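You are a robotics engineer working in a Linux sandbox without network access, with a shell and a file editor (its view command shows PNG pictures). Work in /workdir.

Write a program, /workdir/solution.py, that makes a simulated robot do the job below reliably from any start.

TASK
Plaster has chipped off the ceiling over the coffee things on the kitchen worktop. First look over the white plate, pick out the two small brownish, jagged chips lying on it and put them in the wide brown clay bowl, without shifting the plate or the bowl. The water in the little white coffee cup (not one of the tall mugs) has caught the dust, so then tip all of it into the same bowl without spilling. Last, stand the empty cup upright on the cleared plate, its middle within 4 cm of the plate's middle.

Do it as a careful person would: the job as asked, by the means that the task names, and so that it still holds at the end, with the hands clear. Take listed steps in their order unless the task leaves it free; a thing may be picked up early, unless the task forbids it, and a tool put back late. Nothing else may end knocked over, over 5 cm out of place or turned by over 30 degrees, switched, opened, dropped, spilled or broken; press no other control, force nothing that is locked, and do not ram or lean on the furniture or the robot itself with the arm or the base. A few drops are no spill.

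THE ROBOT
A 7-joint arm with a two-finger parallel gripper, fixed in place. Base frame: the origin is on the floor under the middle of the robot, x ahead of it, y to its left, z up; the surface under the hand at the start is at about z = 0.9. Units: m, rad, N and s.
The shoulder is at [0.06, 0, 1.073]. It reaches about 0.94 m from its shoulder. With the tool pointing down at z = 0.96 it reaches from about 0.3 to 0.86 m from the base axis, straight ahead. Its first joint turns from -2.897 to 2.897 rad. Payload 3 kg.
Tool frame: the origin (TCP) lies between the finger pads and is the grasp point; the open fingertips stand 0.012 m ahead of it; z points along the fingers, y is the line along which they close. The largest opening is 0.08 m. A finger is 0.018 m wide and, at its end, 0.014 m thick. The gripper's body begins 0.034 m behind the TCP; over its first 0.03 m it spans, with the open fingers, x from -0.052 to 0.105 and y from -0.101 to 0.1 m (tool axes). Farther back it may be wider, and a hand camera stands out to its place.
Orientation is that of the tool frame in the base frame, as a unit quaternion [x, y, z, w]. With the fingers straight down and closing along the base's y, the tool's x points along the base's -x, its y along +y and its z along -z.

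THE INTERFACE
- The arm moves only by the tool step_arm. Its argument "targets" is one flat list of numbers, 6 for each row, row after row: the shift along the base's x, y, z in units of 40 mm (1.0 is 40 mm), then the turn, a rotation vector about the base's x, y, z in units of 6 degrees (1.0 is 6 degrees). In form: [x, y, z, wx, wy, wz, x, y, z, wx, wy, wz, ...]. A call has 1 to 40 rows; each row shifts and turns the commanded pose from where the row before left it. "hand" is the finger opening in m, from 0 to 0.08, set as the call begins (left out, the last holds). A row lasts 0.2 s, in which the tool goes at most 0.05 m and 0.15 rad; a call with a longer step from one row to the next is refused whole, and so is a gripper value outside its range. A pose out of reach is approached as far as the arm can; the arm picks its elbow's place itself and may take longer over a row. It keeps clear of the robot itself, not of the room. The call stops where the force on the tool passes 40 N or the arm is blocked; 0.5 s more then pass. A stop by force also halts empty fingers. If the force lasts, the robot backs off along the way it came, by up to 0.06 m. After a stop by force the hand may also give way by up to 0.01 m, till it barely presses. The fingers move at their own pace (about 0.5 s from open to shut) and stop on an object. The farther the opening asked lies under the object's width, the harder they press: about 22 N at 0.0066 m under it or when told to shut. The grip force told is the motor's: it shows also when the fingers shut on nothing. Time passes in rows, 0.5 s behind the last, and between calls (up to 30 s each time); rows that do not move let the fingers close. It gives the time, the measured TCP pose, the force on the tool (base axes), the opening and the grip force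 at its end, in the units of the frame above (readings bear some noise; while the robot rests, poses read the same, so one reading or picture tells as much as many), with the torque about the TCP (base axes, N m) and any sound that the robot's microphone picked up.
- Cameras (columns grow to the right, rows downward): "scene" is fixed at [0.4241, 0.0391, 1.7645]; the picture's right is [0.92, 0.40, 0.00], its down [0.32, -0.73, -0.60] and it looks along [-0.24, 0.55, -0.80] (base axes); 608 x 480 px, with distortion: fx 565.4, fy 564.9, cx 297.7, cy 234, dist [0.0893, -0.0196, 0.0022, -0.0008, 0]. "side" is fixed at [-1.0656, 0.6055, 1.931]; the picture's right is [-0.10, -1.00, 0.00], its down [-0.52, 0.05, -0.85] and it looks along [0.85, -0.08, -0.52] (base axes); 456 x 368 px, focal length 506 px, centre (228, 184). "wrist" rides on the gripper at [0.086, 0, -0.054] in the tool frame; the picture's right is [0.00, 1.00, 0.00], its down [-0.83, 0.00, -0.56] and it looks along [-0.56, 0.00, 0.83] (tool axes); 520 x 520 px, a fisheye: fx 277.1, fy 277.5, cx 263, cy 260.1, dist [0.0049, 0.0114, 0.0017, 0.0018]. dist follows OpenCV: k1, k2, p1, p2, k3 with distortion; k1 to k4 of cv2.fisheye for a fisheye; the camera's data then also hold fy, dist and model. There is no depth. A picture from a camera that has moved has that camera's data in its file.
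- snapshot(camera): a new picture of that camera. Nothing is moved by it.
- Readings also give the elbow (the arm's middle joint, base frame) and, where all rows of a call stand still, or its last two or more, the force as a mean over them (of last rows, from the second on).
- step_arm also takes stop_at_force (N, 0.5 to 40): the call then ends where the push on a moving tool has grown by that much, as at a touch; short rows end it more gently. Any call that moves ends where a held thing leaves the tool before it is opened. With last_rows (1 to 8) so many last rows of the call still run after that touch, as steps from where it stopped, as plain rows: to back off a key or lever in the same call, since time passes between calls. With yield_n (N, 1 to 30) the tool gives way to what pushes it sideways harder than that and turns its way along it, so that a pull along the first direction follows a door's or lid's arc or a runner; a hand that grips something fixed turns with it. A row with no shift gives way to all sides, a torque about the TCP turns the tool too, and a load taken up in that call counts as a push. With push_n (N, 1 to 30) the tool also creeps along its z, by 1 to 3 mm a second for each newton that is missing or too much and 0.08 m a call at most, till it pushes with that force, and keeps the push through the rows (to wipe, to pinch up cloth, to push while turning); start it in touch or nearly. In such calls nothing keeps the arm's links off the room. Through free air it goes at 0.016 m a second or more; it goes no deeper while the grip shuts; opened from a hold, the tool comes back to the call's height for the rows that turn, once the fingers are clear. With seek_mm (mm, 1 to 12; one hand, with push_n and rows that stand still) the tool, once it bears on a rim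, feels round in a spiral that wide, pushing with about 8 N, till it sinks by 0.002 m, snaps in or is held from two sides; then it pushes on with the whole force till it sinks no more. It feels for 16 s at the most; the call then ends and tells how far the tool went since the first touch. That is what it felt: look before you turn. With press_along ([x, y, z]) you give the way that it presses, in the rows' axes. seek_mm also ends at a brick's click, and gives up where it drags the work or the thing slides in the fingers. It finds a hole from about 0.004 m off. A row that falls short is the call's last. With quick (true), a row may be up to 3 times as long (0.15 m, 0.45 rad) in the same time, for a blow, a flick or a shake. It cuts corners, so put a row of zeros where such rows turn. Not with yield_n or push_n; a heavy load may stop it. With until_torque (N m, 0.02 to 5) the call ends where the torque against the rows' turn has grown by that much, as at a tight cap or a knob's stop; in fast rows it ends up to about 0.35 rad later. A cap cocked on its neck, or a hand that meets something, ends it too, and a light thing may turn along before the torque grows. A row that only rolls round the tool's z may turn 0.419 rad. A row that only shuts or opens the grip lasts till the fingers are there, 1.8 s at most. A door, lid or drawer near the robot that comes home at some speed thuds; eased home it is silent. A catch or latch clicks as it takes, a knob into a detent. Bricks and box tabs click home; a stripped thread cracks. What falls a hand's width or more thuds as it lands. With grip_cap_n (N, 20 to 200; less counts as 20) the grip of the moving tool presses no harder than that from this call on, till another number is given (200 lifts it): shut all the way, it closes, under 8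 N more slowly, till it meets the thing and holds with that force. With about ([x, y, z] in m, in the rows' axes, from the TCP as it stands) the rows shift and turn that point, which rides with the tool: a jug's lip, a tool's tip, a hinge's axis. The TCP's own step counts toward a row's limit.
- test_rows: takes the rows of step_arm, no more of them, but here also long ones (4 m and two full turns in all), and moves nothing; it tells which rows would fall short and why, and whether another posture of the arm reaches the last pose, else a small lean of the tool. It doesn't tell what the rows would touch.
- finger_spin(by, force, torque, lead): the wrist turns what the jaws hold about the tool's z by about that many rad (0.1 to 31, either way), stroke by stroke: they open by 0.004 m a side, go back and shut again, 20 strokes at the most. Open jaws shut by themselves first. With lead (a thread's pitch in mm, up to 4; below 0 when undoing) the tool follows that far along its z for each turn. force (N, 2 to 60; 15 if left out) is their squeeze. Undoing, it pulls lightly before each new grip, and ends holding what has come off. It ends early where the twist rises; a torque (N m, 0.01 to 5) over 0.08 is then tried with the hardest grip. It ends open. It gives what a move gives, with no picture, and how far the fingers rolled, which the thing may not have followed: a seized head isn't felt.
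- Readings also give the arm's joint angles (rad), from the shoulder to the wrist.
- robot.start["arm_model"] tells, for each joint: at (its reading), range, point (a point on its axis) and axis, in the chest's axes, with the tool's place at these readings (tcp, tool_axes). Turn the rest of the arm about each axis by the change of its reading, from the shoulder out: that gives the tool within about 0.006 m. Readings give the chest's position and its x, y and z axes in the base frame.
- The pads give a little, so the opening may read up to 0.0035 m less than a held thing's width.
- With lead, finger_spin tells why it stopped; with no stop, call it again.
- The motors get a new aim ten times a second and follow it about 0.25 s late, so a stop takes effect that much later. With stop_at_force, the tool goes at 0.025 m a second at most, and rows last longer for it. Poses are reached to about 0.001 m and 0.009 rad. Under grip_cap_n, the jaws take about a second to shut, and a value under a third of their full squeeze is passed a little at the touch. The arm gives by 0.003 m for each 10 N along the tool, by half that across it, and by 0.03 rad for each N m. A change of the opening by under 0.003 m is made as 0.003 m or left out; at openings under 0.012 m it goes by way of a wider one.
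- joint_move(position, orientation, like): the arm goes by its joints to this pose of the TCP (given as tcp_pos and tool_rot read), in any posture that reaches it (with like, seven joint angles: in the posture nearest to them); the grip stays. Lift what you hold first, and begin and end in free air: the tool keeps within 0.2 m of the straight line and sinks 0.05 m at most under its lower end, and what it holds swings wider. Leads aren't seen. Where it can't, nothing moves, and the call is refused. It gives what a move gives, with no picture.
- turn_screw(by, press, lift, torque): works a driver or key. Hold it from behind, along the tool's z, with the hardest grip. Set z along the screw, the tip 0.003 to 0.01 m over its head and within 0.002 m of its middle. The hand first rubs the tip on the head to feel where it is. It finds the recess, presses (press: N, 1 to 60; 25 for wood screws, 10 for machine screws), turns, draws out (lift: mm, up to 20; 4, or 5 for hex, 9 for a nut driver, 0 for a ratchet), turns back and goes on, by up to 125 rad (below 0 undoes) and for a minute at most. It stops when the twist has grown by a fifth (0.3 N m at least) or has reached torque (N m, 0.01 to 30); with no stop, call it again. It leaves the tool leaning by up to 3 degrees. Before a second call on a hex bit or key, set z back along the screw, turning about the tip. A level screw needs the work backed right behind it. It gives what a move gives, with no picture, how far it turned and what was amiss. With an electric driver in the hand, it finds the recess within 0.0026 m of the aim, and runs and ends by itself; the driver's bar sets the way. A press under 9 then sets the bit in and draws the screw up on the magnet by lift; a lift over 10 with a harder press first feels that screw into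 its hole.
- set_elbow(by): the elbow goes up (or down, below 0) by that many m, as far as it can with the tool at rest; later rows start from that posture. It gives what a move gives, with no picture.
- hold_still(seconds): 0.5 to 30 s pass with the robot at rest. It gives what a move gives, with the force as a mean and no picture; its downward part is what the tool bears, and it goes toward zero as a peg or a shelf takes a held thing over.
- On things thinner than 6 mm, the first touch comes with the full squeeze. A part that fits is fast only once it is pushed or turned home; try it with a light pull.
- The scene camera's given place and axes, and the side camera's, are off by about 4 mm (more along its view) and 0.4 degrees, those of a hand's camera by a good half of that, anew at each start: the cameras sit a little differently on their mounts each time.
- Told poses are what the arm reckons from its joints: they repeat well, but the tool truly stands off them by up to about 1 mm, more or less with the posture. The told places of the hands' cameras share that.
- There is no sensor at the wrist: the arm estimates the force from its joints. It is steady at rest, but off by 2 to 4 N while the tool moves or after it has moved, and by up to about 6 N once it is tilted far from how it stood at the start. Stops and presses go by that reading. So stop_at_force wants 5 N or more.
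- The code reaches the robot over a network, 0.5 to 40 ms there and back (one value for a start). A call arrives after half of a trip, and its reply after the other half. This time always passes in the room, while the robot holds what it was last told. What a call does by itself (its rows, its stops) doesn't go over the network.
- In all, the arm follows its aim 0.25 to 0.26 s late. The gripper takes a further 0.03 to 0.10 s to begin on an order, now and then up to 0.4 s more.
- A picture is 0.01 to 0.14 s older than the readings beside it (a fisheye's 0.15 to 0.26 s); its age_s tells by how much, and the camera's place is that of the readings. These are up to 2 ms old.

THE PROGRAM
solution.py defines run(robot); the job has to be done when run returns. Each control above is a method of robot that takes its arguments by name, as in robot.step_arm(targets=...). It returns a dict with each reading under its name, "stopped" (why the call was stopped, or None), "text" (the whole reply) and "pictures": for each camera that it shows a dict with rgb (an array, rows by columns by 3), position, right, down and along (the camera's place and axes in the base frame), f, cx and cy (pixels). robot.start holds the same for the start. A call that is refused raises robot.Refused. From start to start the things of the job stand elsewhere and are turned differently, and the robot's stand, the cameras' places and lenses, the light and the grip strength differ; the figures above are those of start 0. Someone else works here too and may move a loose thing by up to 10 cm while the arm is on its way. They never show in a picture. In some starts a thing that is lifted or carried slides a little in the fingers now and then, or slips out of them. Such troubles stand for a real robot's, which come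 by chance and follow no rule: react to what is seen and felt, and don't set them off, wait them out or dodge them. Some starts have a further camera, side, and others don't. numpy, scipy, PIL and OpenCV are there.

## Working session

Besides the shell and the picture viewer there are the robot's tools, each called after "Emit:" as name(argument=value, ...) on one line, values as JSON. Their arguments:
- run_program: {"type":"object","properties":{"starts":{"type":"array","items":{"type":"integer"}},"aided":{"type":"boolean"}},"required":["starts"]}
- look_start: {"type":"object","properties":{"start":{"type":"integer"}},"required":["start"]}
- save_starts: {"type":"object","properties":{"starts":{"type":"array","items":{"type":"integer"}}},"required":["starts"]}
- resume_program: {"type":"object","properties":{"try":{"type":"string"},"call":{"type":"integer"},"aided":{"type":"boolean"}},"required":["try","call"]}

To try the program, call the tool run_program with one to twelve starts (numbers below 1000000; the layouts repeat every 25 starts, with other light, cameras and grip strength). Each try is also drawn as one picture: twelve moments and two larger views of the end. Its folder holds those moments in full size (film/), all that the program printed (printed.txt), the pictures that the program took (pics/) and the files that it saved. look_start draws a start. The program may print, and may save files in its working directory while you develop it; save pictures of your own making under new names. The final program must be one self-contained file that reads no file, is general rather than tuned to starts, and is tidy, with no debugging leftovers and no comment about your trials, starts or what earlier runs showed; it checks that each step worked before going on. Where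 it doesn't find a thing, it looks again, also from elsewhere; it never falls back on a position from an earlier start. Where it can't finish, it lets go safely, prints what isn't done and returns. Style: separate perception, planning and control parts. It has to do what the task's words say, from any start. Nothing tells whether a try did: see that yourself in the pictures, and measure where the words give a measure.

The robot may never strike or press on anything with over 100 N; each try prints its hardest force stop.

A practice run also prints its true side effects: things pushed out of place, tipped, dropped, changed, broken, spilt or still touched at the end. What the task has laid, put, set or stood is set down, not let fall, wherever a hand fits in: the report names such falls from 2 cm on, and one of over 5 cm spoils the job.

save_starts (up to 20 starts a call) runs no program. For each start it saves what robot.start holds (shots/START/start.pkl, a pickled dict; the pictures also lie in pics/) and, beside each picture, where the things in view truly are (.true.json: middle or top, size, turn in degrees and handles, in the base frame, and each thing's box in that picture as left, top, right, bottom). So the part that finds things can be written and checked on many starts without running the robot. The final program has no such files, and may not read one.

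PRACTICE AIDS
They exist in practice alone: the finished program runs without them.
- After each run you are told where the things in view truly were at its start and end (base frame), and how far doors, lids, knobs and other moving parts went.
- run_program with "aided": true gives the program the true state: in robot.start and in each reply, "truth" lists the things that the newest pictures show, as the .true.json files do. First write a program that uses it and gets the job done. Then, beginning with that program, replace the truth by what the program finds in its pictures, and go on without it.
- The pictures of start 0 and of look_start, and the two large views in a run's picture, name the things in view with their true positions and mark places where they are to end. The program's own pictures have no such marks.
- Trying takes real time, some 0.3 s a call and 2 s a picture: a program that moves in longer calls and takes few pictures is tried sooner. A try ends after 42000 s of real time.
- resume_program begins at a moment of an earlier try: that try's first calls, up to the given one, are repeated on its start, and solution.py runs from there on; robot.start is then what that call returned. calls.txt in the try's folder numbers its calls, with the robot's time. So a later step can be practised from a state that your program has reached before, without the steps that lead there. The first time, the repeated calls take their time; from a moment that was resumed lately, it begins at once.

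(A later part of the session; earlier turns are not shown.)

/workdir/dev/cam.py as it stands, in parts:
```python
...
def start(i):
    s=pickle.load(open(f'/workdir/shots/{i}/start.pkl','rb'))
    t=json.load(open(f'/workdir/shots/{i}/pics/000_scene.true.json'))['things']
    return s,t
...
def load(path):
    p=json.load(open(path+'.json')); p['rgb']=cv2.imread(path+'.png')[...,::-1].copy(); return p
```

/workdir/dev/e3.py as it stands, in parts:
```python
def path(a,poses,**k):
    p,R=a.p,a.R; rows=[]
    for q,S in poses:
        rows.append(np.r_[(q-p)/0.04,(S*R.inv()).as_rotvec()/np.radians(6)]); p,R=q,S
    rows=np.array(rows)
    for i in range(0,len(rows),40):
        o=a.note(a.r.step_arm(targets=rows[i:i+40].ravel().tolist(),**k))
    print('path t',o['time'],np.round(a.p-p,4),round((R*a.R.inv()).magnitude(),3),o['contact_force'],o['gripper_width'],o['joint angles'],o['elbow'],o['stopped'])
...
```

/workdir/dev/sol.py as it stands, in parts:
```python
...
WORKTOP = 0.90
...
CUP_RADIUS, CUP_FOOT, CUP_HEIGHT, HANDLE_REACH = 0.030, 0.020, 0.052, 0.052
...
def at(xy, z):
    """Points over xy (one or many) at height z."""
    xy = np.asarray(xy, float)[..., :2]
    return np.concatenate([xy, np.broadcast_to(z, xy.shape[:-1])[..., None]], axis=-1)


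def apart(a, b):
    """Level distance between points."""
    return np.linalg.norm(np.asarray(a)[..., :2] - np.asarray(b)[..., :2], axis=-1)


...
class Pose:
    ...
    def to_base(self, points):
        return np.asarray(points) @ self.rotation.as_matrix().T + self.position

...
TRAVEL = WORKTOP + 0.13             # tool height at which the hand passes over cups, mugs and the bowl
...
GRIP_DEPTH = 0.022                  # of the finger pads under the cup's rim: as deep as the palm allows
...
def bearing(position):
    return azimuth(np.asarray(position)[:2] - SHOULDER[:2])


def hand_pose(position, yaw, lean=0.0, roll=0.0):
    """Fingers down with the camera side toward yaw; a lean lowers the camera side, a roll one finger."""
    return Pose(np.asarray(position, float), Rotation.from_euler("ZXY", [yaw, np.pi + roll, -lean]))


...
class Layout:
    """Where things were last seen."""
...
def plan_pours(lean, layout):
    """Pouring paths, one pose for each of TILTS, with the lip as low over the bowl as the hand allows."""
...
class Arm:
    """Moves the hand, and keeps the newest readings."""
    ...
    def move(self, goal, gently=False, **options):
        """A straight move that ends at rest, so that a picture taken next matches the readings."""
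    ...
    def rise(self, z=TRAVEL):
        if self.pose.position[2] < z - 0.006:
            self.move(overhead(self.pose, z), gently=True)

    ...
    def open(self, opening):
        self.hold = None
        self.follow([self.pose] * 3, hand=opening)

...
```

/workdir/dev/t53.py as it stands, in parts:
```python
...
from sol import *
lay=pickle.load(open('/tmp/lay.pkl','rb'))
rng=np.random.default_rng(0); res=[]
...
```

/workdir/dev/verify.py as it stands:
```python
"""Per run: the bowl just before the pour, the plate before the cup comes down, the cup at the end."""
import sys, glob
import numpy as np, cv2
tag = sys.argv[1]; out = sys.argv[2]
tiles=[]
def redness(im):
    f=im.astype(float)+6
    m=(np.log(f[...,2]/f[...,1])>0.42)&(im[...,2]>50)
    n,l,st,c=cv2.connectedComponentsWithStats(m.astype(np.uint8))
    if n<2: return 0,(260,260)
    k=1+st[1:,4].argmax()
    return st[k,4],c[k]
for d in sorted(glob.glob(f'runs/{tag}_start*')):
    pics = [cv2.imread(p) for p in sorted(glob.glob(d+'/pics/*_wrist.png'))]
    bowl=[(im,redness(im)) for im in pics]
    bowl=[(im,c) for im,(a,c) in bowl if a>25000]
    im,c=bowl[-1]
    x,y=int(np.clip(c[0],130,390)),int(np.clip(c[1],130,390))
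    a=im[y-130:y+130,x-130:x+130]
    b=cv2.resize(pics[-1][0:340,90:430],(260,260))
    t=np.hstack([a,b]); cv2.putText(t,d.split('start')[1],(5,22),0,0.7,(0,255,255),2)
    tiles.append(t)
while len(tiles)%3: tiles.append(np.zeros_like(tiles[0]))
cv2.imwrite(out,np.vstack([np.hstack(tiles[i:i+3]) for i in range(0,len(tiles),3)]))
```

Emit:
run_program(starts=[725,726,727,728,729,730,731,732,733,734,735,736])

```text
start 725: the program ran to its end; ended at 196 s after 113 calls; force stops 0; side effects: none; picture: runs/098_start725/film.png
truly, at the start (base frame, m): plaster flake middle [0.179, 0.511, 0.91], turned 0.0 degrees; clay bowl middle [0.481, 0.532, 0.931], turned 97.0 degrees; plaster flake middle [0.24, 0.55, 0.91], turned 1.0 degrees; coffee cup middle [0.254, 0.681, 0.926], turned 84.0 degrees; side plate middle [0.21, 0.53, 0.908], turned 0.0 degrees; cleaning cloth middle [-0.14, 0.579, 0.905], its own corners [[-0.184, 0.525, 0.903], [-0.179, 0.523, 0.905], [-0.177, 0.524, 0.906], [-0.182, 0.527, 0.909]], 27% lying open
truly, at the end (base frame, m): clay bowl middle [0.481, 0.532, 0.931], turned 97.0 degrees; coffee cup middle [0.206, 0.525, 0.934], turned -121.0 degrees; side plate middle [0.209, 0.532, 0.908], turned -1.0 degrees
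truly, parts that move: programme dial turns from 0 (shut) to 300 (open) degrees: 0 at the start, 0 to 0 on the way, 0 at the end; spin speed dial turns from 0 (shut) to 120 (open) degrees: 60 at the start, 60 to 60 on the way, 60 at the end; oven timer dial turns from 0 (shut) to 270 (open) degrees: -0 at the start, -0 to -0 on the way, -0 at the end; half load button slides from 0 (shut) to 4 (open) mm: -0 at the start, -0 to -0 on the way, -0 at the end; washer start button slides from 0 (shut) to 4 (open) mm: -0 at the start, -0 to -0 on the way, -0 at the end

start 726: the program ran to its end; ended at 201 s after 122 calls; force stops 0; side effects: none; picture: runs/098_start726/film.png
truly, at the start (base frame, m): plaster flake middle [0.129, 0.561, 0.91], turned 0.0 degrees; clay bowl middle [0.423, 0.573, 0.931], turned 13.0 degrees; plaster flake middle [0.19, 0.6, 0.91], turned 1.0 degrees; coffee cup middle [-0.014, 0.519, 0.926], turned 162.0 degrees; side plate middle [0.16, 0.58, 0.908], turned 0.0 degrees
truly, at the end (base frame, m): plaster flake middle [0.417, 0.574, 0.908], turned -11.0 degrees; clay bowl middle [0.423, 0.573, 0.931], turned 13.0 degrees; coffee cup middle [0.154, 0.586, 0.934], turned 145.0 degrees; side plate middle [0.16, 0.58, 0.908], turned 0.0 degrees
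truly, parts that move: oven timer dial turns from 0 (shut) to 270 (open) degrees: -0 at the start, -0 to -0 on the way, -0 at the end

start 727: the program ran to its end; ended at 214 s after 115 calls; force stops 0; side effects: none; picture: runs/098_start727/film.png
truly, at the start (base frame, m): plaster flake middle [0.229, 0.511, 0.91], turned 0.0 degrees; clay bowl middle [0.553, 0.55, 0.931], turned 110.0 degrees; plaster flake middle [0.29, 0.55, 0.91], turned 1.0 degrees; coffee cup middle [0.166, 0.719, 0.926], turned -33.0 degrees; side plate middle [0.26, 0.53, 0.908], turned 0.0 degrees
truly, at the end (base frame, m): clay bowl middle [0.553, 0.55, 0.931], turned 110.0 degrees; coffee cup middle [0.252, 0.527, 0.934], turned -145.0 degrees; side plate middle [0.26, 0.531, 0.908], turned 0.0 degrees; cleaning cloth middle [-0.09, 0.579, 0.905], its own corners [[-0.134, 0.525, 0.903], [-0.129, 0.523, 0.905], [-0.127, 0.524, 0.906], [-0.132, 0.527, 0.909]], 27% lying open
truly, parts that move: oven timer dial turns from 0 (shut) to 270 (open) degrees: -0 at the start, -0 to -0 on the way, -0 at the end

start 728: the program ran to its end; ended at 214 s after 124 calls; force stops 0; side effects: none; picture: runs/098_start728/film.png
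truly, at the start (base frame, m): plaster flake middle [0.229, 0.511, 0.91], turned 0.0 degrees; clay bowl middle [0.541, 0.539, 0.931], turned -7.0 degrees; plaster flake middle [0.29, 0.55, 0.91], turned 1.0 degrees; coffee cup middle [0.073, 0.694, 0.926], turned -49.0 degrees; side plate middle [0.26, 0.53, 0.908], turned 0.0 degrees
truly, at the end (base frame, m): clay bowl middle [0.541, 0.539, 0.931], turned -7.0 degrees; coffee cup middle [0.253, 0.531, 0.934], turned -176.0 degrees; side plate middle [0.26, 0.53, 0.908], turned 0.0 degrees
truly, parts that move: oven timer dial turns from 0 (shut) to 270 (open) degrees: -0 at the start, -0 to -0 on the way, -0 at the end

start 729: the program ran to its end; ended at 175 s after 115 calls; force stops 0; side effects: spilled 4 ml or g; something was spilt; picture: runs/098_start729/film.png
truly, at the start (base frame, m): plaster flake middle [0.229, 0.461, 0.91], turned 0.0 degrees; clay bowl middle [0.486, 0.443, 0.931], turned -83.0 degrees; plaster flake middle [0.29, 0.5, 0.91], turned 1.0 degrees; coffee cup middle [0.077, 0.473, 0.926], turned 135.0 degrees; side plate middle [0.26, 0.48, 0.908], turned 0.0 degrees
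truly, at the end (base frame, m): plaster flake middle [0.478, 0.446, 0.908], turned -1.0 degrees; clay bowl middle [0.486, 0.443, 0.931], turned -83.0 degrees; plaster flake middle [0.504, 0.455, 0.908], turned 26.0 degrees; coffee cup middle [0.256, 0.488, 0.934], turned 129.0 degrees; side plate middle [0.26, 0.48, 0.908], turned 0.0 degrees; cleaning cloth middle [-0.09, 0.529, 0.905], its own corners [[-0.134, 0.475, 0.903], [-0.129, 0.473, 0.905], [-0.127, 0.474, 0.906], [-0.132, 0.477, 0.909]], 27% lying open
truly, parts that move: programme dial turns from 0 (shut) to 300 (open) degrees: 0 at the start, 0 to 0 on the way, 0 at the end; spin speed dial turns from 0 (shut) to 120 (open) degrees: 60 at the start, 60 to 60 on the way, 60 at the end; oven timer dial turns from 0 (shut) to 270 (open) degrees: -0 at the start, -0 to -0 on the way, -0 at the end; half load button slides from 0 (shut) to 4 (open) mm: -0 at the start, -0 to -0 on the way, -0 at the end; washer start button slides from 0 (shut) to 4 (open) mm: -0 at the start, -0 to -0 on the way, -0 at the end; washer power button slides from 0 (shut) to 4 (open) mm: -0 at the start, -0 to -0 on the way, -0 at the end

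start 730: the program ran to its end; ended at 232 s after 120 calls; force stops 0; side effects: none; picture: runs/098_start730/film.png
truly, at the start (base frame, m): plaster flake middle [0.229, 0.511, 0.91], turned 0.0 degrees; clay bowl middle [0.554, 0.584, 0.931], turned -11.0 degrees; plaster flake middle [0.29, 0.55, 0.91], turned 1.0 degrees; coffee cup middle [0.181, 0.69, 0.926], turned 34.0 degrees; side plate middle [0.26, 0.53, 0.908], turned 0.0 degrees
truly, at the end (base frame, m): plaster flake middle [0.558, 0.591, 0.908], turned -71.0 degrees; clay bowl middle [0.554, 0.584, 0.931], turned -11.0 degrees; plaster flake middle [0.542, 0.571, 0.908], turned 61.0 degrees; coffee cup middle [0.252, 0.531, 0.934], turned -169.0 degrees; side plate middle [0.261, 0.531, 0.908], turned 0.0 degrees
truly, parts that move: programme dial turns from 0 (shut) to 300 (open) degrees: 0 at the start, 0 to 0 on the way, 0 at the end; spin speed dial turns from 0 (shut) to 120 (open) degrees: 60 at the start, 60 to 60 on the way, 60 at the end; oven timer dial turns from 0 (shut) to 270 (open) degrees: -0 at the start, -0 to -0 on the way, -0 at the end
A chip slipped out of the fingers.
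A chip slipped out of the fingers.

start 731: the program ran to its end; ended at 202 s after 109 calls; force stops 0; side effects: none; picture: runs/098_start731/film.png
truly, at the start (base frame, m): plaster flake middle [0.129, 0.561, 0.91], turned 0.0 degrees; clay bowl middle [0.438, 0.618, 0.931], turned -99.0 degrees; plaster flake middle [0.19, 0.6, 0.91], turned 1.0 degrees; coffee cup middle [-0.013, 0.516, 0.926], turned 125.0 degrees; side plate middle [0.16, 0.58, 0.908], turned 0.0 degrees; cleaning cloth middle [-0.19, 0.629, 0.905], its own corners [[-0.234, 0.575, 0.903], [-0.229, 0.573, 0.905], [-0.227, 0.574, 0.906], [-0.232, 0.577, 0.909]], 27% lying open
truly, at the end (base frame, m): clay bowl middle [0.438, 0.618, 0.931], turned -99.0 degrees; coffee cup middle [0.156, 0.573, 0.934], turned -117.0 degrees; side plate middle [0.16, 0.581, 0.908], turned 0.0 degrees
truly, parts that move: programme dial turns from 0 (shut) to 300 (open) degrees: 0 at the start, 0 to 0 on the way, 0 at the end; spin speed dial turns from 0 (shut) to 120 (open) degrees: 60 at the start, 60 to 60 on the way, 60 at the end; oven timer dial turns from 0 (shut) to 270 (open) degrees: -0 at the start, -0 to -0 on the way, -0 at the end

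start 732: the program ran to its end; ended at 188 s after 116 calls; force stops 0; side effects: none; picture: runs/098_start732/film.png
truly, at the start (base frame, m): plaster flake middle [0.179, 0.511, 0.91], turned 0.0 degrees; clay bowl middle [0.429, 0.469, 0.931], turned 81.0 degrees; plaster flake middle [0.24, 0.55, 0.91], turned 1.0 degrees; coffee cup middle [0.042, 0.416, 0.926], turned 18.0 degrees; side plate middle [0.21, 0.53, 0.908], turned 0.0 degrees
truly, at the end (base frame, m): plaster flake middle [0.421, 0.471, 0.908], turned -5.0 degrees; clay bowl middle [0.429, 0.469, 0.931], turned 81.0 degrees; plaster flake middle [0.442, 0.495, 0.908], turned 70.0 degrees; coffee cup middle [0.201, 0.527, 0.934], turned -168.0 degrees; side plate middle [0.211, 0.529, 0.908], turned 0.0 degrees
truly, parts that move: programme dial turns from 0 (shut) to 300 (open) degrees: 0 at the start, 0 to 0 on the way, 0 at the end; spin speed dial turns from 0 (shut) to 120 (open) degrees: 60 at the start, 60 to 60 on the way, 60 at the end; oven timer dial turns from 0 (shut) to 270 (open) degrees: -0 at the start, -0 to -0 on the way, -0 at the end; half load button slides from 0 (shut) to 4 (open) mm: -0 at the start, -0 to -0 on the way, -0 at the end; washer start button slides from 0 (shut) to 4 (open) mm: -0 at the start, -0 to -0 on the way, -0 at the end; washer power button slides from 0 (shut) to 4 (open) mm: -0 at the start, -0 to -0 on the way, -0 at the end; soap drawer slides from 0 (shut) to 160 (open) mm: 0 at the start, 0 to 0 on the way, 0 at the end

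start 733: the program ran to its end; ended at 227 s after 122 calls; force stops 0; side effects: none; picture: runs/098_start733/film.png
truly, at the start (base frame, m): plaster flake middle [0.229, 0.561, 0.91], turned 0.0 degrees; clay bowl middle [0.545, 0.536, 0.931], turned -106.0 degrees; plaster flake middle [0.29, 0.6, 0.91], turned 1.0 degrees; coffee cup middle [0.177, 0.76, 0.926], turned 108.0 degrees; side plate middle [0.26, 0.58, 0.908], turned 0.0 degrees; front left hob knob middle [0.67, -0.05, 0.918], turned to 0.0 degrees (shut 0.0, open 150.0)
truly, at the end (base frame, m): plaster flake middle [0.538, 0.537, 0.908], turned -13.0 degrees; clay bowl middle [0.545, 0.536, 0.931], turned -106.0 degrees; plaster flake middle [0.558, 0.547, 0.908], turned -65.0 degrees; coffee cup middle [0.253, 0.578, 0.934], turned -141.0 degrees; side plate middle [0.26, 0.583, 0.908], turned 0.0 degrees
truly, parts that move: front left hob knob turns from 0 (shut) to 150 (open) degrees: 0 at the start, 0 to 0 on the way, 0 at the end; oven mode dial turns from 0 (shut) to 180 (open) degrees: 0 at the start, 0 to 0 on the way, 0 at the end; oven timer dial turns from 0 (shut) to 270 (open) degrees: -0 at the start, -0 to -0 on the way, -0 at the end

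start 734: the program ran to its end; ended at 190 s after 113 calls; force stops 0; side effects: none; picture: runs/098_start734/film.png
truly, at the start (base frame, m): plaster flake middle [0.179, 0.561, 0.91], turned 0.0 degrees; clay bowl middle [0.447, 0.519, 0.931], turned -96.0 degrees; plaster flake middle [0.24, 0.6, 0.91], turned 1.0 degrees; coffee cup middle [0.178, 0.744, 0.926], turned -109.0 degrees; side plate middle [0.21, 0.58, 0.908], turned 0.0 degrees; cleaning cloth middle [-0.14, 0.629, 0.905], its own corners [[-0.184, 0.575, 0.903], [-0.179, 0.573, 0.905], [-0.177, 0.574, 0.906], [-0.182, 0.577, 0.909]], 27% lying open
truly, at the end (base frame, m): clay bowl middle [0.447, 0.519, 0.931], turned -96.0 degrees; coffee cup middle [0.2, 0.581, 0.934], turned -174.0 degrees; side plate middle [0.21, 0.581, 0.908], turned 0.0 degrees
truly, parts that move: oven timer dial turns from 0 (shut) to 270 (open) degrees: -0 at the start, -0 to -0 on the way, -0 at the end

start 735: the program ran to its end; ended at 183 s after 109 calls; force stops 0; side effects: none; picture: runs/098_start735/film.png
truly, at the start (base frame, m): plaster flake middle [0.229, 0.511, 0.91], turned 0.0 degrees; clay bowl middle [0.526, 0.535, 0.931], turned -148.0 degrees; plaster flake middle [0.29, 0.55, 0.91], turned 1.0 degrees; coffee cup middle [0.067, 0.649, 0.926], turned -120.0 degrees; side plate middle [0.26, 0.53, 0.908], turned 0.0 degrees; cleaning cloth middle [-0.09, 0.579, 0.905], its own corners [[-0.134, 0.525, 0.903], [-0.129, 0.523, 0.905], [-0.127, 0.524, 0.906], [-0.132, 0.527, 0.909]], 27% lying open
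truly, at the end (base frame, m): clay bowl middle [0.526, 0.535, 0.931], turned -148.0 degrees; coffee cup middle [0.252, 0.53, 0.934], turned -170.0 degrees; side plate middle [0.26, 0.532, 0.908], turned -1.0 degrees
truly, parts that move: programme dial turns from 0 (shut) to 300 (open) degrees: 0 at the start, 0 to 0 on the way, 0 at the end; spin speed dial turns from 0 (shut) to 120 (open) degrees: 60 at the start, 60 to 60 on the way, 60 at the end; oven timer dial turns from 0 (shut) to 270 (open) degrees: -0 at the start, -0 to -0 on the way, -0 at the end; half load button slides from 0 (shut) to 4 (open) mm: -0 at the start, -0 to -0 on the way, -0 at the end; washer start button slides from 0 (shut) to 4 (open) mm: -0 at the start, -0 to -0 on the way, -0 at the end; washer power button slides from 0 (shut) to 4 (open) mm: -0 at the start, -0 to -0 on the way, -0 at the end

start 736: the program ran to its end; ended at 253 s after 168 calls; force stops 0; side effects: none; picture: runs/098_start736/film.png
truly, at the start (base frame, m): plaster flake middle [0.229, 0.561, 0.91], turned 0.0 degrees; clay bowl middle [0.488, 0.574, 0.931], turned -92.0 degrees; plaster flake middle [0.29, 0.6, 0.91], turned 1.0 degrees; coffee cup middle [0.07, 0.478, 0.926], turned -107.0 degrees; side plate middle [0.26, 0.58, 0.908], turned 0.0 degrees
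truly, at the end (base frame, m): clay bowl middle [0.488, 0.574, 0.931], turned -92.0 degrees; coffee cup middle [0.253, 0.579, 0.934], turned -172.0 degrees; side plate middle [0.26, 0.58, 0.908], turned 0.0 degrees
truly, parts that move: oven timer dial turns from 0 (shut) to 270 (open) degrees: -0 at the start, -0 to -0 on the way, -0 at the end
```

```bash
cd /workdir && cmp solution.py old/solution_final3.py; cat runs/098_start729/printed.txt; tail -45 runs/098_start729/calls.txt | tr '\n' ';'; ls runs/098_start729/film; ls runs/098_start729/pics/*.png | tail -14 | tr '\n' ' '; python dev/verify.py 098 /tmp/v2.png
```

```text
71 117.7 s test_rows;72 117.7 s test_rows;73 117.7 s test_rows;74 117.8 s test_rows;75 117.8 s test_rows;76 117.8 s test_rows;77 117.8 s test_rows;78 117.8 s test_rows;79 117.8 s test_rows;80 117.8 s test_rows;81 117.8 s test_rows;82 117.8 s test_rows;83 117.9 s test_rows;84 117.9 s test_rows;85 117.9 s test_rows;86 117.9 s test_rows;87 117.9 s test_rows;88 117.9 s test_rows;89 118.0 s test_rows;90 118.0 s test_rows;91 118.0 s test_rows;92 118.0 s test_rows;93 118.0 s test_rows;94 118.0 s test_rows;95 118.0 s test_rows;96 119.2 s step_arm;97 120.9 s step_arm;98 129.4 s step_arm;99 136.9 s step_arm;100 140.4 s hold_still;101 141.6 s step_arm;102 147.3 s step_arm;103 148.4 s step_arm;104 151.3 s step_arm;105 151.3 s snapshot;106 152.9 s step_arm;107 154.4 s step_arm;108 154.4 s snapshot;109 162.4 s step_arm;110 163.7 s step_arm;111 166.0 s step_arm;112 167.6 s step_arm;113 167.6 s snapshot;114 170.8 s step_arm;115 175.3 s step_arm;00_0s.png
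01_9s.png
02_11s.png
03_29s.png
04_43s.png
05_63s.png
06_78s.png
07_98s.png
08_109s.png
09_129s.png
10_162s.png
11_175s.png
runs/098_start729/pics/036_wrist.png runs/098_start729/pics/043_wrist.png runs/098_start729/pics/049_wrist.png runs/098_start729/pics/052_wrist.png runs/098_start729/pics/055_wrist.png runs/098_start729/pics/062_wrist.png runs/098_start729/pics/068_wrist.png runs/098_start729/pics/071_wrist.png runs/098_start729/pics/073_wrist.png runs/098_start729/pics/077_wrist.png runs/098_start729/pics/084_wrist.png runs/098_start729/pics/124_wrist.png runs/098_start729/pics/127_wrist.png runs/098_start729/pics/133_wrist.png 
```

View /workdir/runs/098_start729/film.png

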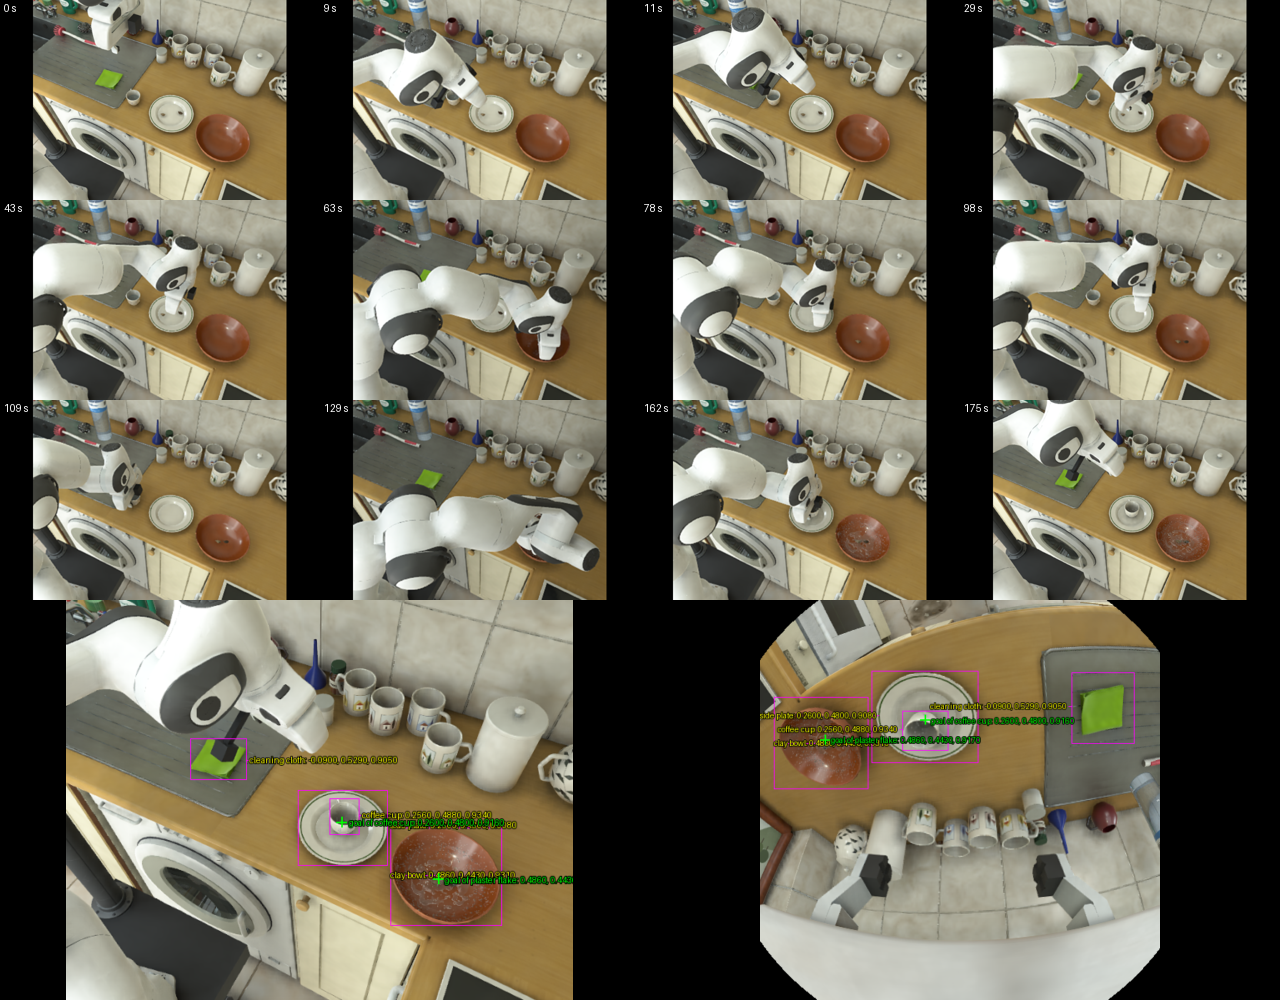

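```bash
cd /workdir && sed -n '/^def plan_cup_grasps/,$p' src/c_planning.py
```

```text
def plan_cup_grasps(handle, now, layout):
    """Grasps across the cup from above, the handle clear of the fingers and of the lip that will pour."""
    place = at(layout.place["cup"], layout.standing(CUP).rim - GRIP_DEPTH)
    obstacles, options = layout.obstacles(without=(CUP,)), []
    for yaw, lean in product(bearing(place) + TWISTS, (12, 6, 0)):
        off = np.degrees(abs(wrap(handle - yaw)))
        pose = hand_pose(place, yaw, np.radians(lean))
        if (off < 52 or 128 < off < 150) and approachable(pose):
            tips = pose.to_base(list(product((-0.012, 0.012), (-0.057, 0.057), (FINGERTIP,))))
            snag = (tips[:, 2] < layout.ground(tips) + 0.004).any()
            misfit = (off / 50) ** 2 + (12 - lean) / 4 + 8 * snag
            options.append((misfit + crowding(pose, obstacles, 0.025) + effort(now, pose), pose))
    return cheapest(options)


def pouring_pose(lip, yaw, lean, tilt, bowl):
    """The hand's pose with the cup, gripped at that lean, tipped away from the camera side about its lip.

    It is raised where the cup's foot would come near the wall of the bowl.
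    """
    in_tool = hand_pose(np.zeros(3), 0.0, lean).to_local
    pose = hand_pose(lip, yaw, lean - tilt)
    pose = pose.shifted(-pose.rotation.apply(in_tool([-CUP_RADIUS, 0, GRIP_DEPTH])))
    foot = pose.to_base(in_tool(circle(np.zeros(2), CUP_FOOT, GRIP_DEPTH - CUP_HEIGHT)))
    wall = np.interp(apart(foot, bowl) ** 2, (0, BOWL_RADIUS ** 2), (BOWL_FLOOR, BOWL_RIM))
    return pose.shifted(max((wall + 0.008 - foot[:, 2]).max(), 0) * UP)


def plan_pours(lean, layout):
    """Pouring paths, one pose for each of TILTS, with the lip as low over the bowl as the hand allows."""
    bowl, rim, others = layout.place["bowl"], layout.rim(BOWL), layout.obstacles(without=(CUP, BOWL))
    options = []
    for turn, nearer in product(POUR_TWISTS, (0.01, 0.025, 0.04)):
        yaw = bearing(bowl) + turn
        lip = bowl + 0.015 * heading(yaw) - nearer * heading(bearing(bowl))
        heights = BOWL_RIM + 0.04 * np.maximum(1 - TILTS / 0.7, 0)
        path = [lifted_clear(pouring_pose(at(lip, z), yaw, lean, tilt, bowl), rim, 0.011)
                for z, tilt in zip(heights, TILTS)]
        if all(in_reach(pose) and in_reach(overhead(pose)) for pose in path):
            tightest = max(crowding(pose, others) for pose in path[::3])
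            options.append((tightest + abs(turn - POUR_TWISTS[0]) + 40 * nearer, path))
    return cheapest(options)
```

```bash
cd /workdir && python - <<'E'
import cv2,numpy as np
r='runs/098_start729/'
a=[cv2.imread(r+f'pics/{n}_wrist.png') for n in ('073','084','124')]
f=[cv2.imread(r+'film/'+n) for n in ('09_129s.png','11_175s.png')]
print([x.shape for x in f])
top=np.hstack(a)
f0=cv2.resize(f[0],(680,520)); h,w=f[1].shape[:2]
f1=cv2.resize(f[1][int(h*.42):int(h*.95),int(w*.38):int(w*.98)],(880,520),interpolation=cv2.INTER_CUBIC)
cv2.imwrite('/tmp/s.png',np.vstack([top,np.hstack([f0,f1])]))
E
sed -n 62,71p runs/098_start729/calls.txt | tr '\n' ';'
```

```text
[(400, 640, 3), (400, 640, 3)]
62 103.1 s step_arm;63 103.1 s snapshot;64 107.2 s step_arm;65 109.2 s step_arm;66 111.5 s step_arm;67 117.6 s step_arm;68 117.7 s snapshot;69 117.7 s test_rows;70 117.7 s test_rows;71 117.7 s test_rows;
```

View /tmp/s.png

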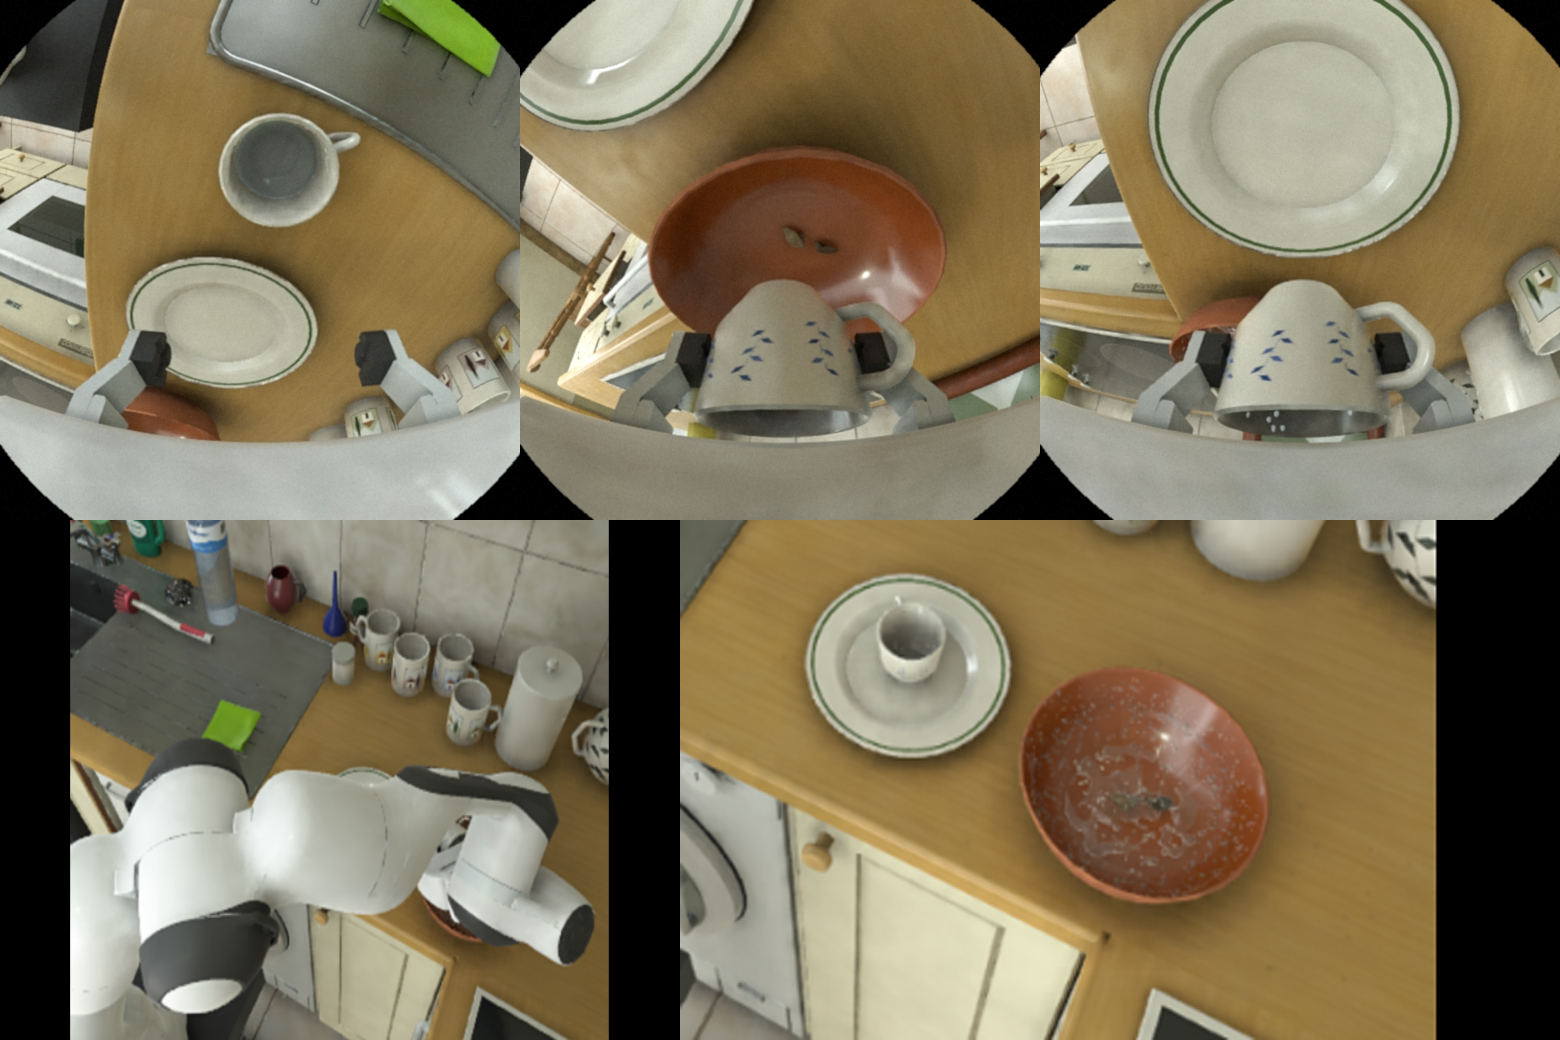

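View /tmp/v2.png

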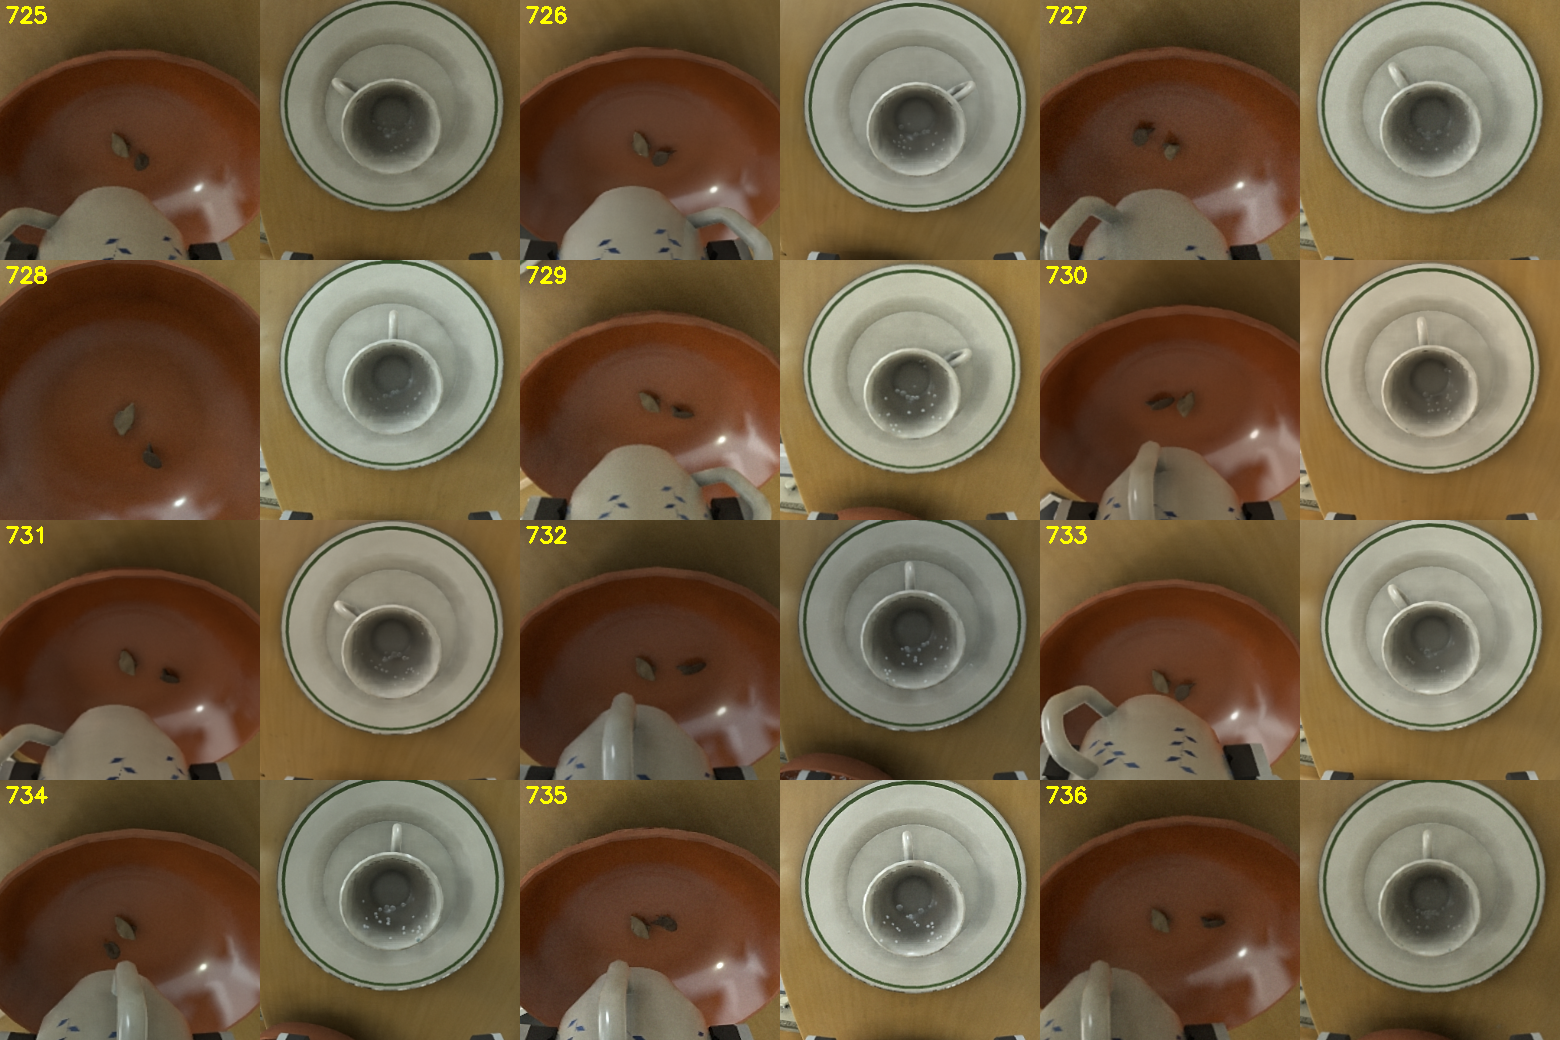

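```bash
cd /workdir && cat > dev/t54.py <<'E'
import cv2,numpy as np,glob,sys,json,pickle
sys.path.insert(0,'dev')
from sol import *
lay=pickle.load(open('/tmp/lay.pkl','rb'))
tiles=[]
for r in sorted(glob.glob(f'runs/{sys.argv[1]}_start*')):
    s=int(r.split('start')[1]); f=cv2.imread(sorted(glob.glob(r+'/film/*.png'))[-1])
    hsv=cv2.cvtColor(f,cv2.COLOR_BGR2HSV); m=((hsv[...,0]<11)&(hsv[...,1]>110)&(hsv[...,2]>60)).astype(np.uint8)
    m=cv2.morphologyEx(m,cv2.MORPH_CLOSE,np.ones((9,9)))
    n,l,st,c=cv2.connectedComponentsWithStats(m); k=1+st[1:,4].argmax(); x,y=c[k]
    t=cv2.resize(cv2.getRectSubPix(f,(140,130),(float(x),float(y))),(364,338),interpolation=cv2.INTER_CUBIC)
    cv2.putText(t,str(s),(4,22),0,.8,(0,255,255),2); tiles.append(t)
while len(tiles)%4: tiles.append(tiles[0]*0)
cv2.imwrite('/tmp/s.png',np.vstack([np.hstack(tiles[i:i+4]) for i in range(0,len(tiles),4)]))
E
python dev/t54.py 098; python - <<'E'
import sys,pickle,json,glob; sys.path.insert(0,'/workdir/dev')
from sol import *
lay=pickle.load(open('/tmp/lay.pkl','rb'))
for s in range(725,737):
    r=f'/workdir/runs/098_start{s}'
    calls=[l.split() for l in open(r+'/calls.txt')]
    h=[i for i,c in enumerate(calls) if c[-1]=='hold_still']
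    print(s,[ [round(float(calls[j][1])-float(calls[j-1][1]),1) for j in range(i-4,i+4)] for i in h], sum(c[-1]=='test_rows' for c in calls))
L=Layout(); L.place={'plate':lay[4]['side plate'],'bowl':lay[4]['clay bowl']}
for lean in (12,6,0):
    p=plan_pours(np.radians(lean),L)[0]
    in_tool=hand_pose(np.zeros(3),0.0,np.radians(lean)).to_local
    lip=np.array([q.to_base(in_tool([-CUP_RADIUS,0,GRIP_DEPTH])) for q in p])
    print(lean,'lip height',np.round((lip[::2,2]-WORKTOP)*1000), 'off',round(1000*float(apart(lip[10],L.place['bowl']))))
E
```

```text
725 [[1.2, 1.7, 8.6, 7.5, 3.5, 1.2, 5.7, 1.2]] 23
726 [[1.1, 1.7, 8.5, 7.5, 3.5, 1.1, 5.9, 1.1]] 23
727 [[1.1, 1.7, 8.6, 7.5, 3.5, 1.1, 5.7, 1.2]] 16
728 [[1.2, 1.7, 8.5, 7.6, 3.5, 1.1, 5.7, 1.2]] 19
729 [[1.2, 1.7, 8.5, 7.5, 3.5, 1.2, 5.7, 1.1]] 27
730 [[1.1, 1.7, 8.6, 7.5, 3.5, 1.1, 5.7, 1.1]] 10
731 [[1.2, 1.7, 8.5, 7.6, 3.5, 1.2, 5.8, 1.2]] 19
732 [[1.1, 1.8, 8.5, 7.5, 3.5, 1.1, 5.8, 1.1]] 27
733 [[1.1, 1.7, 8.6, 7.5, 3.5, 1.2, 5.7, 1.1]] 21
734 [[1.2, 1.7, 8.6, 7.5, 3.5, 1.2, 5.7, 1.1]] 25
735 [[1.1, 1.7, 8.6, 7.5, 3.6, 1.1, 5.8, 1.2]] 21
736 [[1.1, 1.7, 8.5, 7.6, 3.5, 1.1, 5.7, 1.1]] 42
12 lip height [101.  91.  84.  77.  70.  63.  61.  61.  64.  67.  81. 101. 136.] off 19
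6 lip height [101.  91.  84.  77.  70.  63.  63.  65.  68.  76.  95. 119. 162.] off 19
0 lip height [101.  91.  84.  77.  70.  66.  68.  70.  72.  89. 109. 146. 187.] off 19
```

View /tmp/s.png

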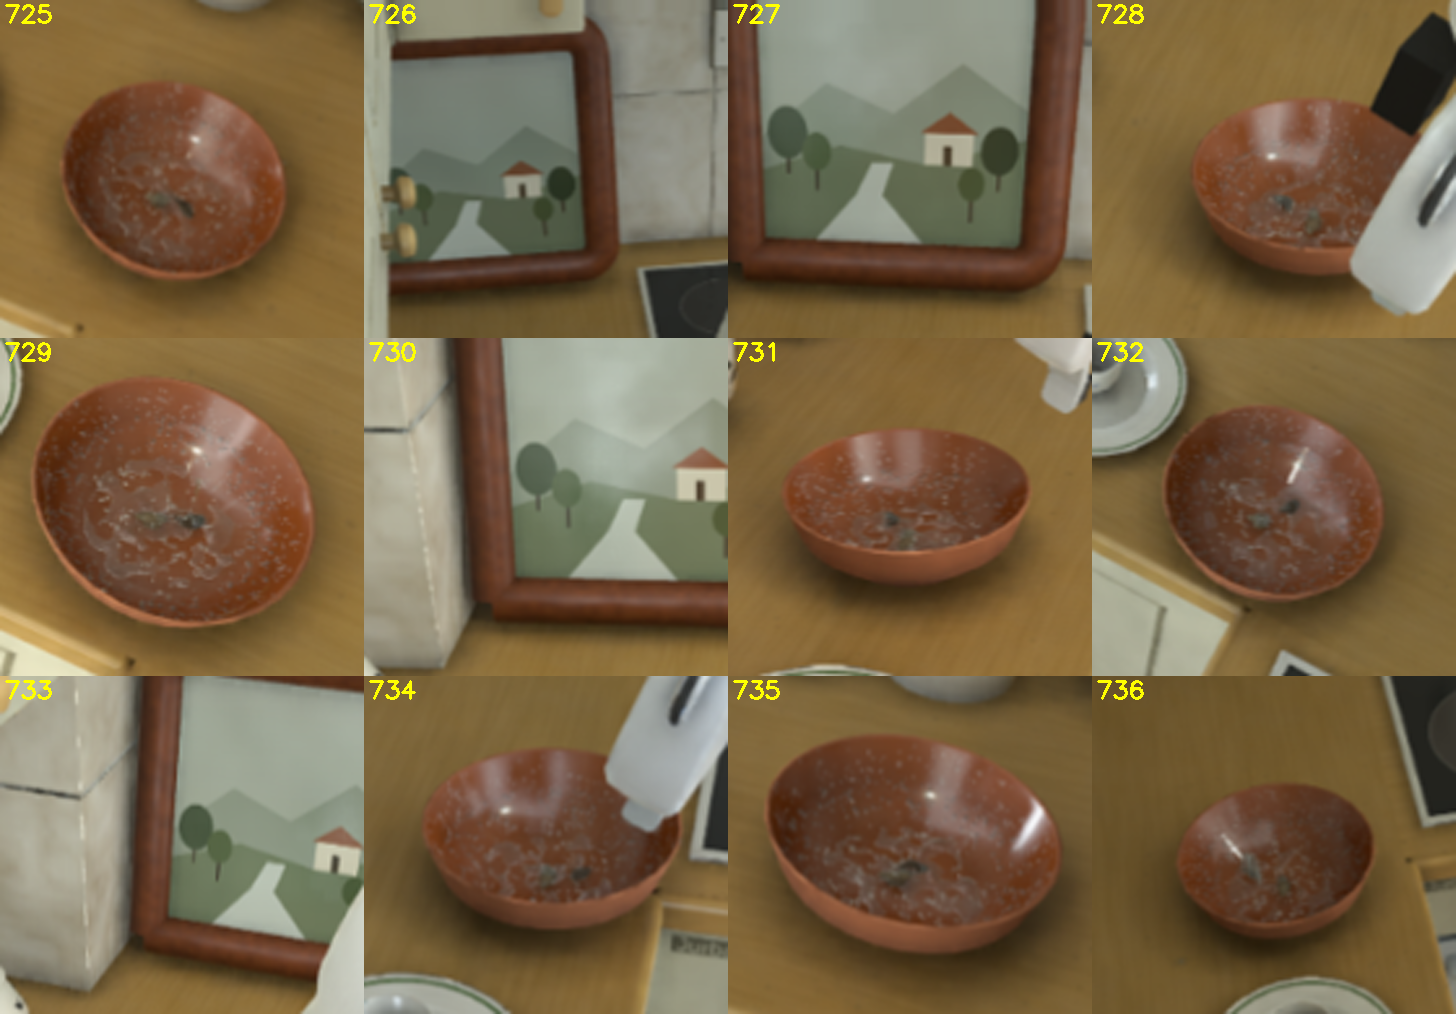

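```bash
cd /workdir && cat > dev/p34.py <<'E'

def run(robot):
    arm = Arm(robot)
    bowl, plate, cup = np.array([.486, .443]), np.array([.26, .48]), np.array([.077, .473])
    print(robot.start['text'][:600])
    arm.rise()
    for place, turn in ((cup, 270), ((plate + bowl) / 2, 270), (bowl + [0.02, -0.07], 270), (bowl + [0.0, 0.09], 270)):
        arm.move(hand_pose(at(place, TRAVEL + 0.01), bearing(place) + np.radians(turn)), hand=0.08)
        r = robot.snapshot(camera='wrist')
    print([t for t in r['truth'] if t['name'] in ('clay bowl', 'coffee cup')])
E
cat dev/sol.py dev/p34.py > solution.py
```

```text
(no output)
```

Emit:
resume_program(try="098_start729", call=113, aided=true)

```text
start 729: the program ran to its end; ended at 183 s after 8 calls; force stops 0; side effects: none; picture: runs/099_start729/film.png
truly, at the start (base frame, m): plaster flake middle [0.229, 0.461, 0.91], turned 0.0 degrees; clay bowl middle [0.486, 0.443, 0.931], turned -83.0 degrees; plaster flake middle [0.29, 0.5, 0.91], turned 1.0 degrees; coffee cup middle [0.077, 0.473, 0.926], turned 135.0 degrees; side plate middle [0.26, 0.48, 0.908], turned 0.0 degrees
truly, at the end (base frame, m): plaster flake middle [0.478, 0.446, 0.908], turned -1.0 degrees; clay bowl middle [0.486, 0.443, 0.931], turned -83.0 degrees; plaster flake middle [0.504, 0.455, 0.908], turned 26.0 degrees; coffee cup middle [0.256, 0.488, 0.934], turned 129.0 degrees; side plate middle [0.26, 0.48, 0.908], turned 0.0 degrees; crock lid middle [0.505, 0.78, 1.086], turned 0.0 degrees; storage crock middle [0.505, 0.78, 0.985], turned 0.0 degrees; mug middle [0.396, 0.758, 0.947], turned 10.0 degrees; patterned jug middle [0.665, 0.805, 0.962], turned -160.0 degrees; oven timer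 dial middle [0.506, 0.23, 0.785], turned to -0.0 degrees (shut 0.0, open 270.0); mug middle [0.225, 0.831, 0.947], turned 80.0 degrees
truly, parts that move: programme dial turns from 0 (shut) to 300 (open) degrees: 0 at the start, 0 to 0 on the way, 0 at the end; spin speed dial turns from 0 (shut) to 120 (open) degrees: 60 at the start, 60 to 60 on the way, 60 at the end; oven timer dial turns from 0 (shut) to 270 (open) degrees: -0 at the start, -0 to -0 on the way, -0 at the end; half load button slides from 0 (shut) to 4 (open) mm: -0 at the start, -0 to -0 on the way, -0 at the end; washer start button slides from 0 (shut) to 4 (open) mm: -0 at the start, -0 to -0 on the way, -0 at the end; washer power button slides from 0 (shut) to 4 (open) mm: -0 at the start, -0 to -0 on the way, -0 at the end
taken
[{'name': 'clay bowl', 'centre': [0.486, 0.443, 0.931], 'size': [0.2, 0.19, 0.061], 'yaw': -83.0, 'tilt': 0, 'foot_top_z': [0.9, 0.961]}, {'name': 'coffee cup', 'centre': [0.256, 0.488, 0.934], 'size': [0.081, 0.059, 0.052], 'yaw': 129.0, 'tilt': 0, 'foot_top_z': [0.908, 0.96]}]
```

```bash
cd /workdir && python - <<'E'
import cv2,numpy as np,glob
fs=sorted(glob.glob('runs/099_start729/pics/*_wrist.png'))[-4:]
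print(fs)
a=[cv2.resize(cv2.imread(f)[:440],None,fx=1.5,fy=1.5,interpolation=cv2.INTER_CUBIC) for f in fs]
cv2.imwrite('/tmp/s.png',np.vstack([np.hstack(a[:2]),np.hstack(a[2:])]))
E
```

```text
['runs/099_start729/pics/137_wrist.png', 'runs/099_start729/pics/139_wrist.png', 'runs/099_start729/pics/141_wrist.png', 'runs/099_start729/pics/143_wrist.png']
```

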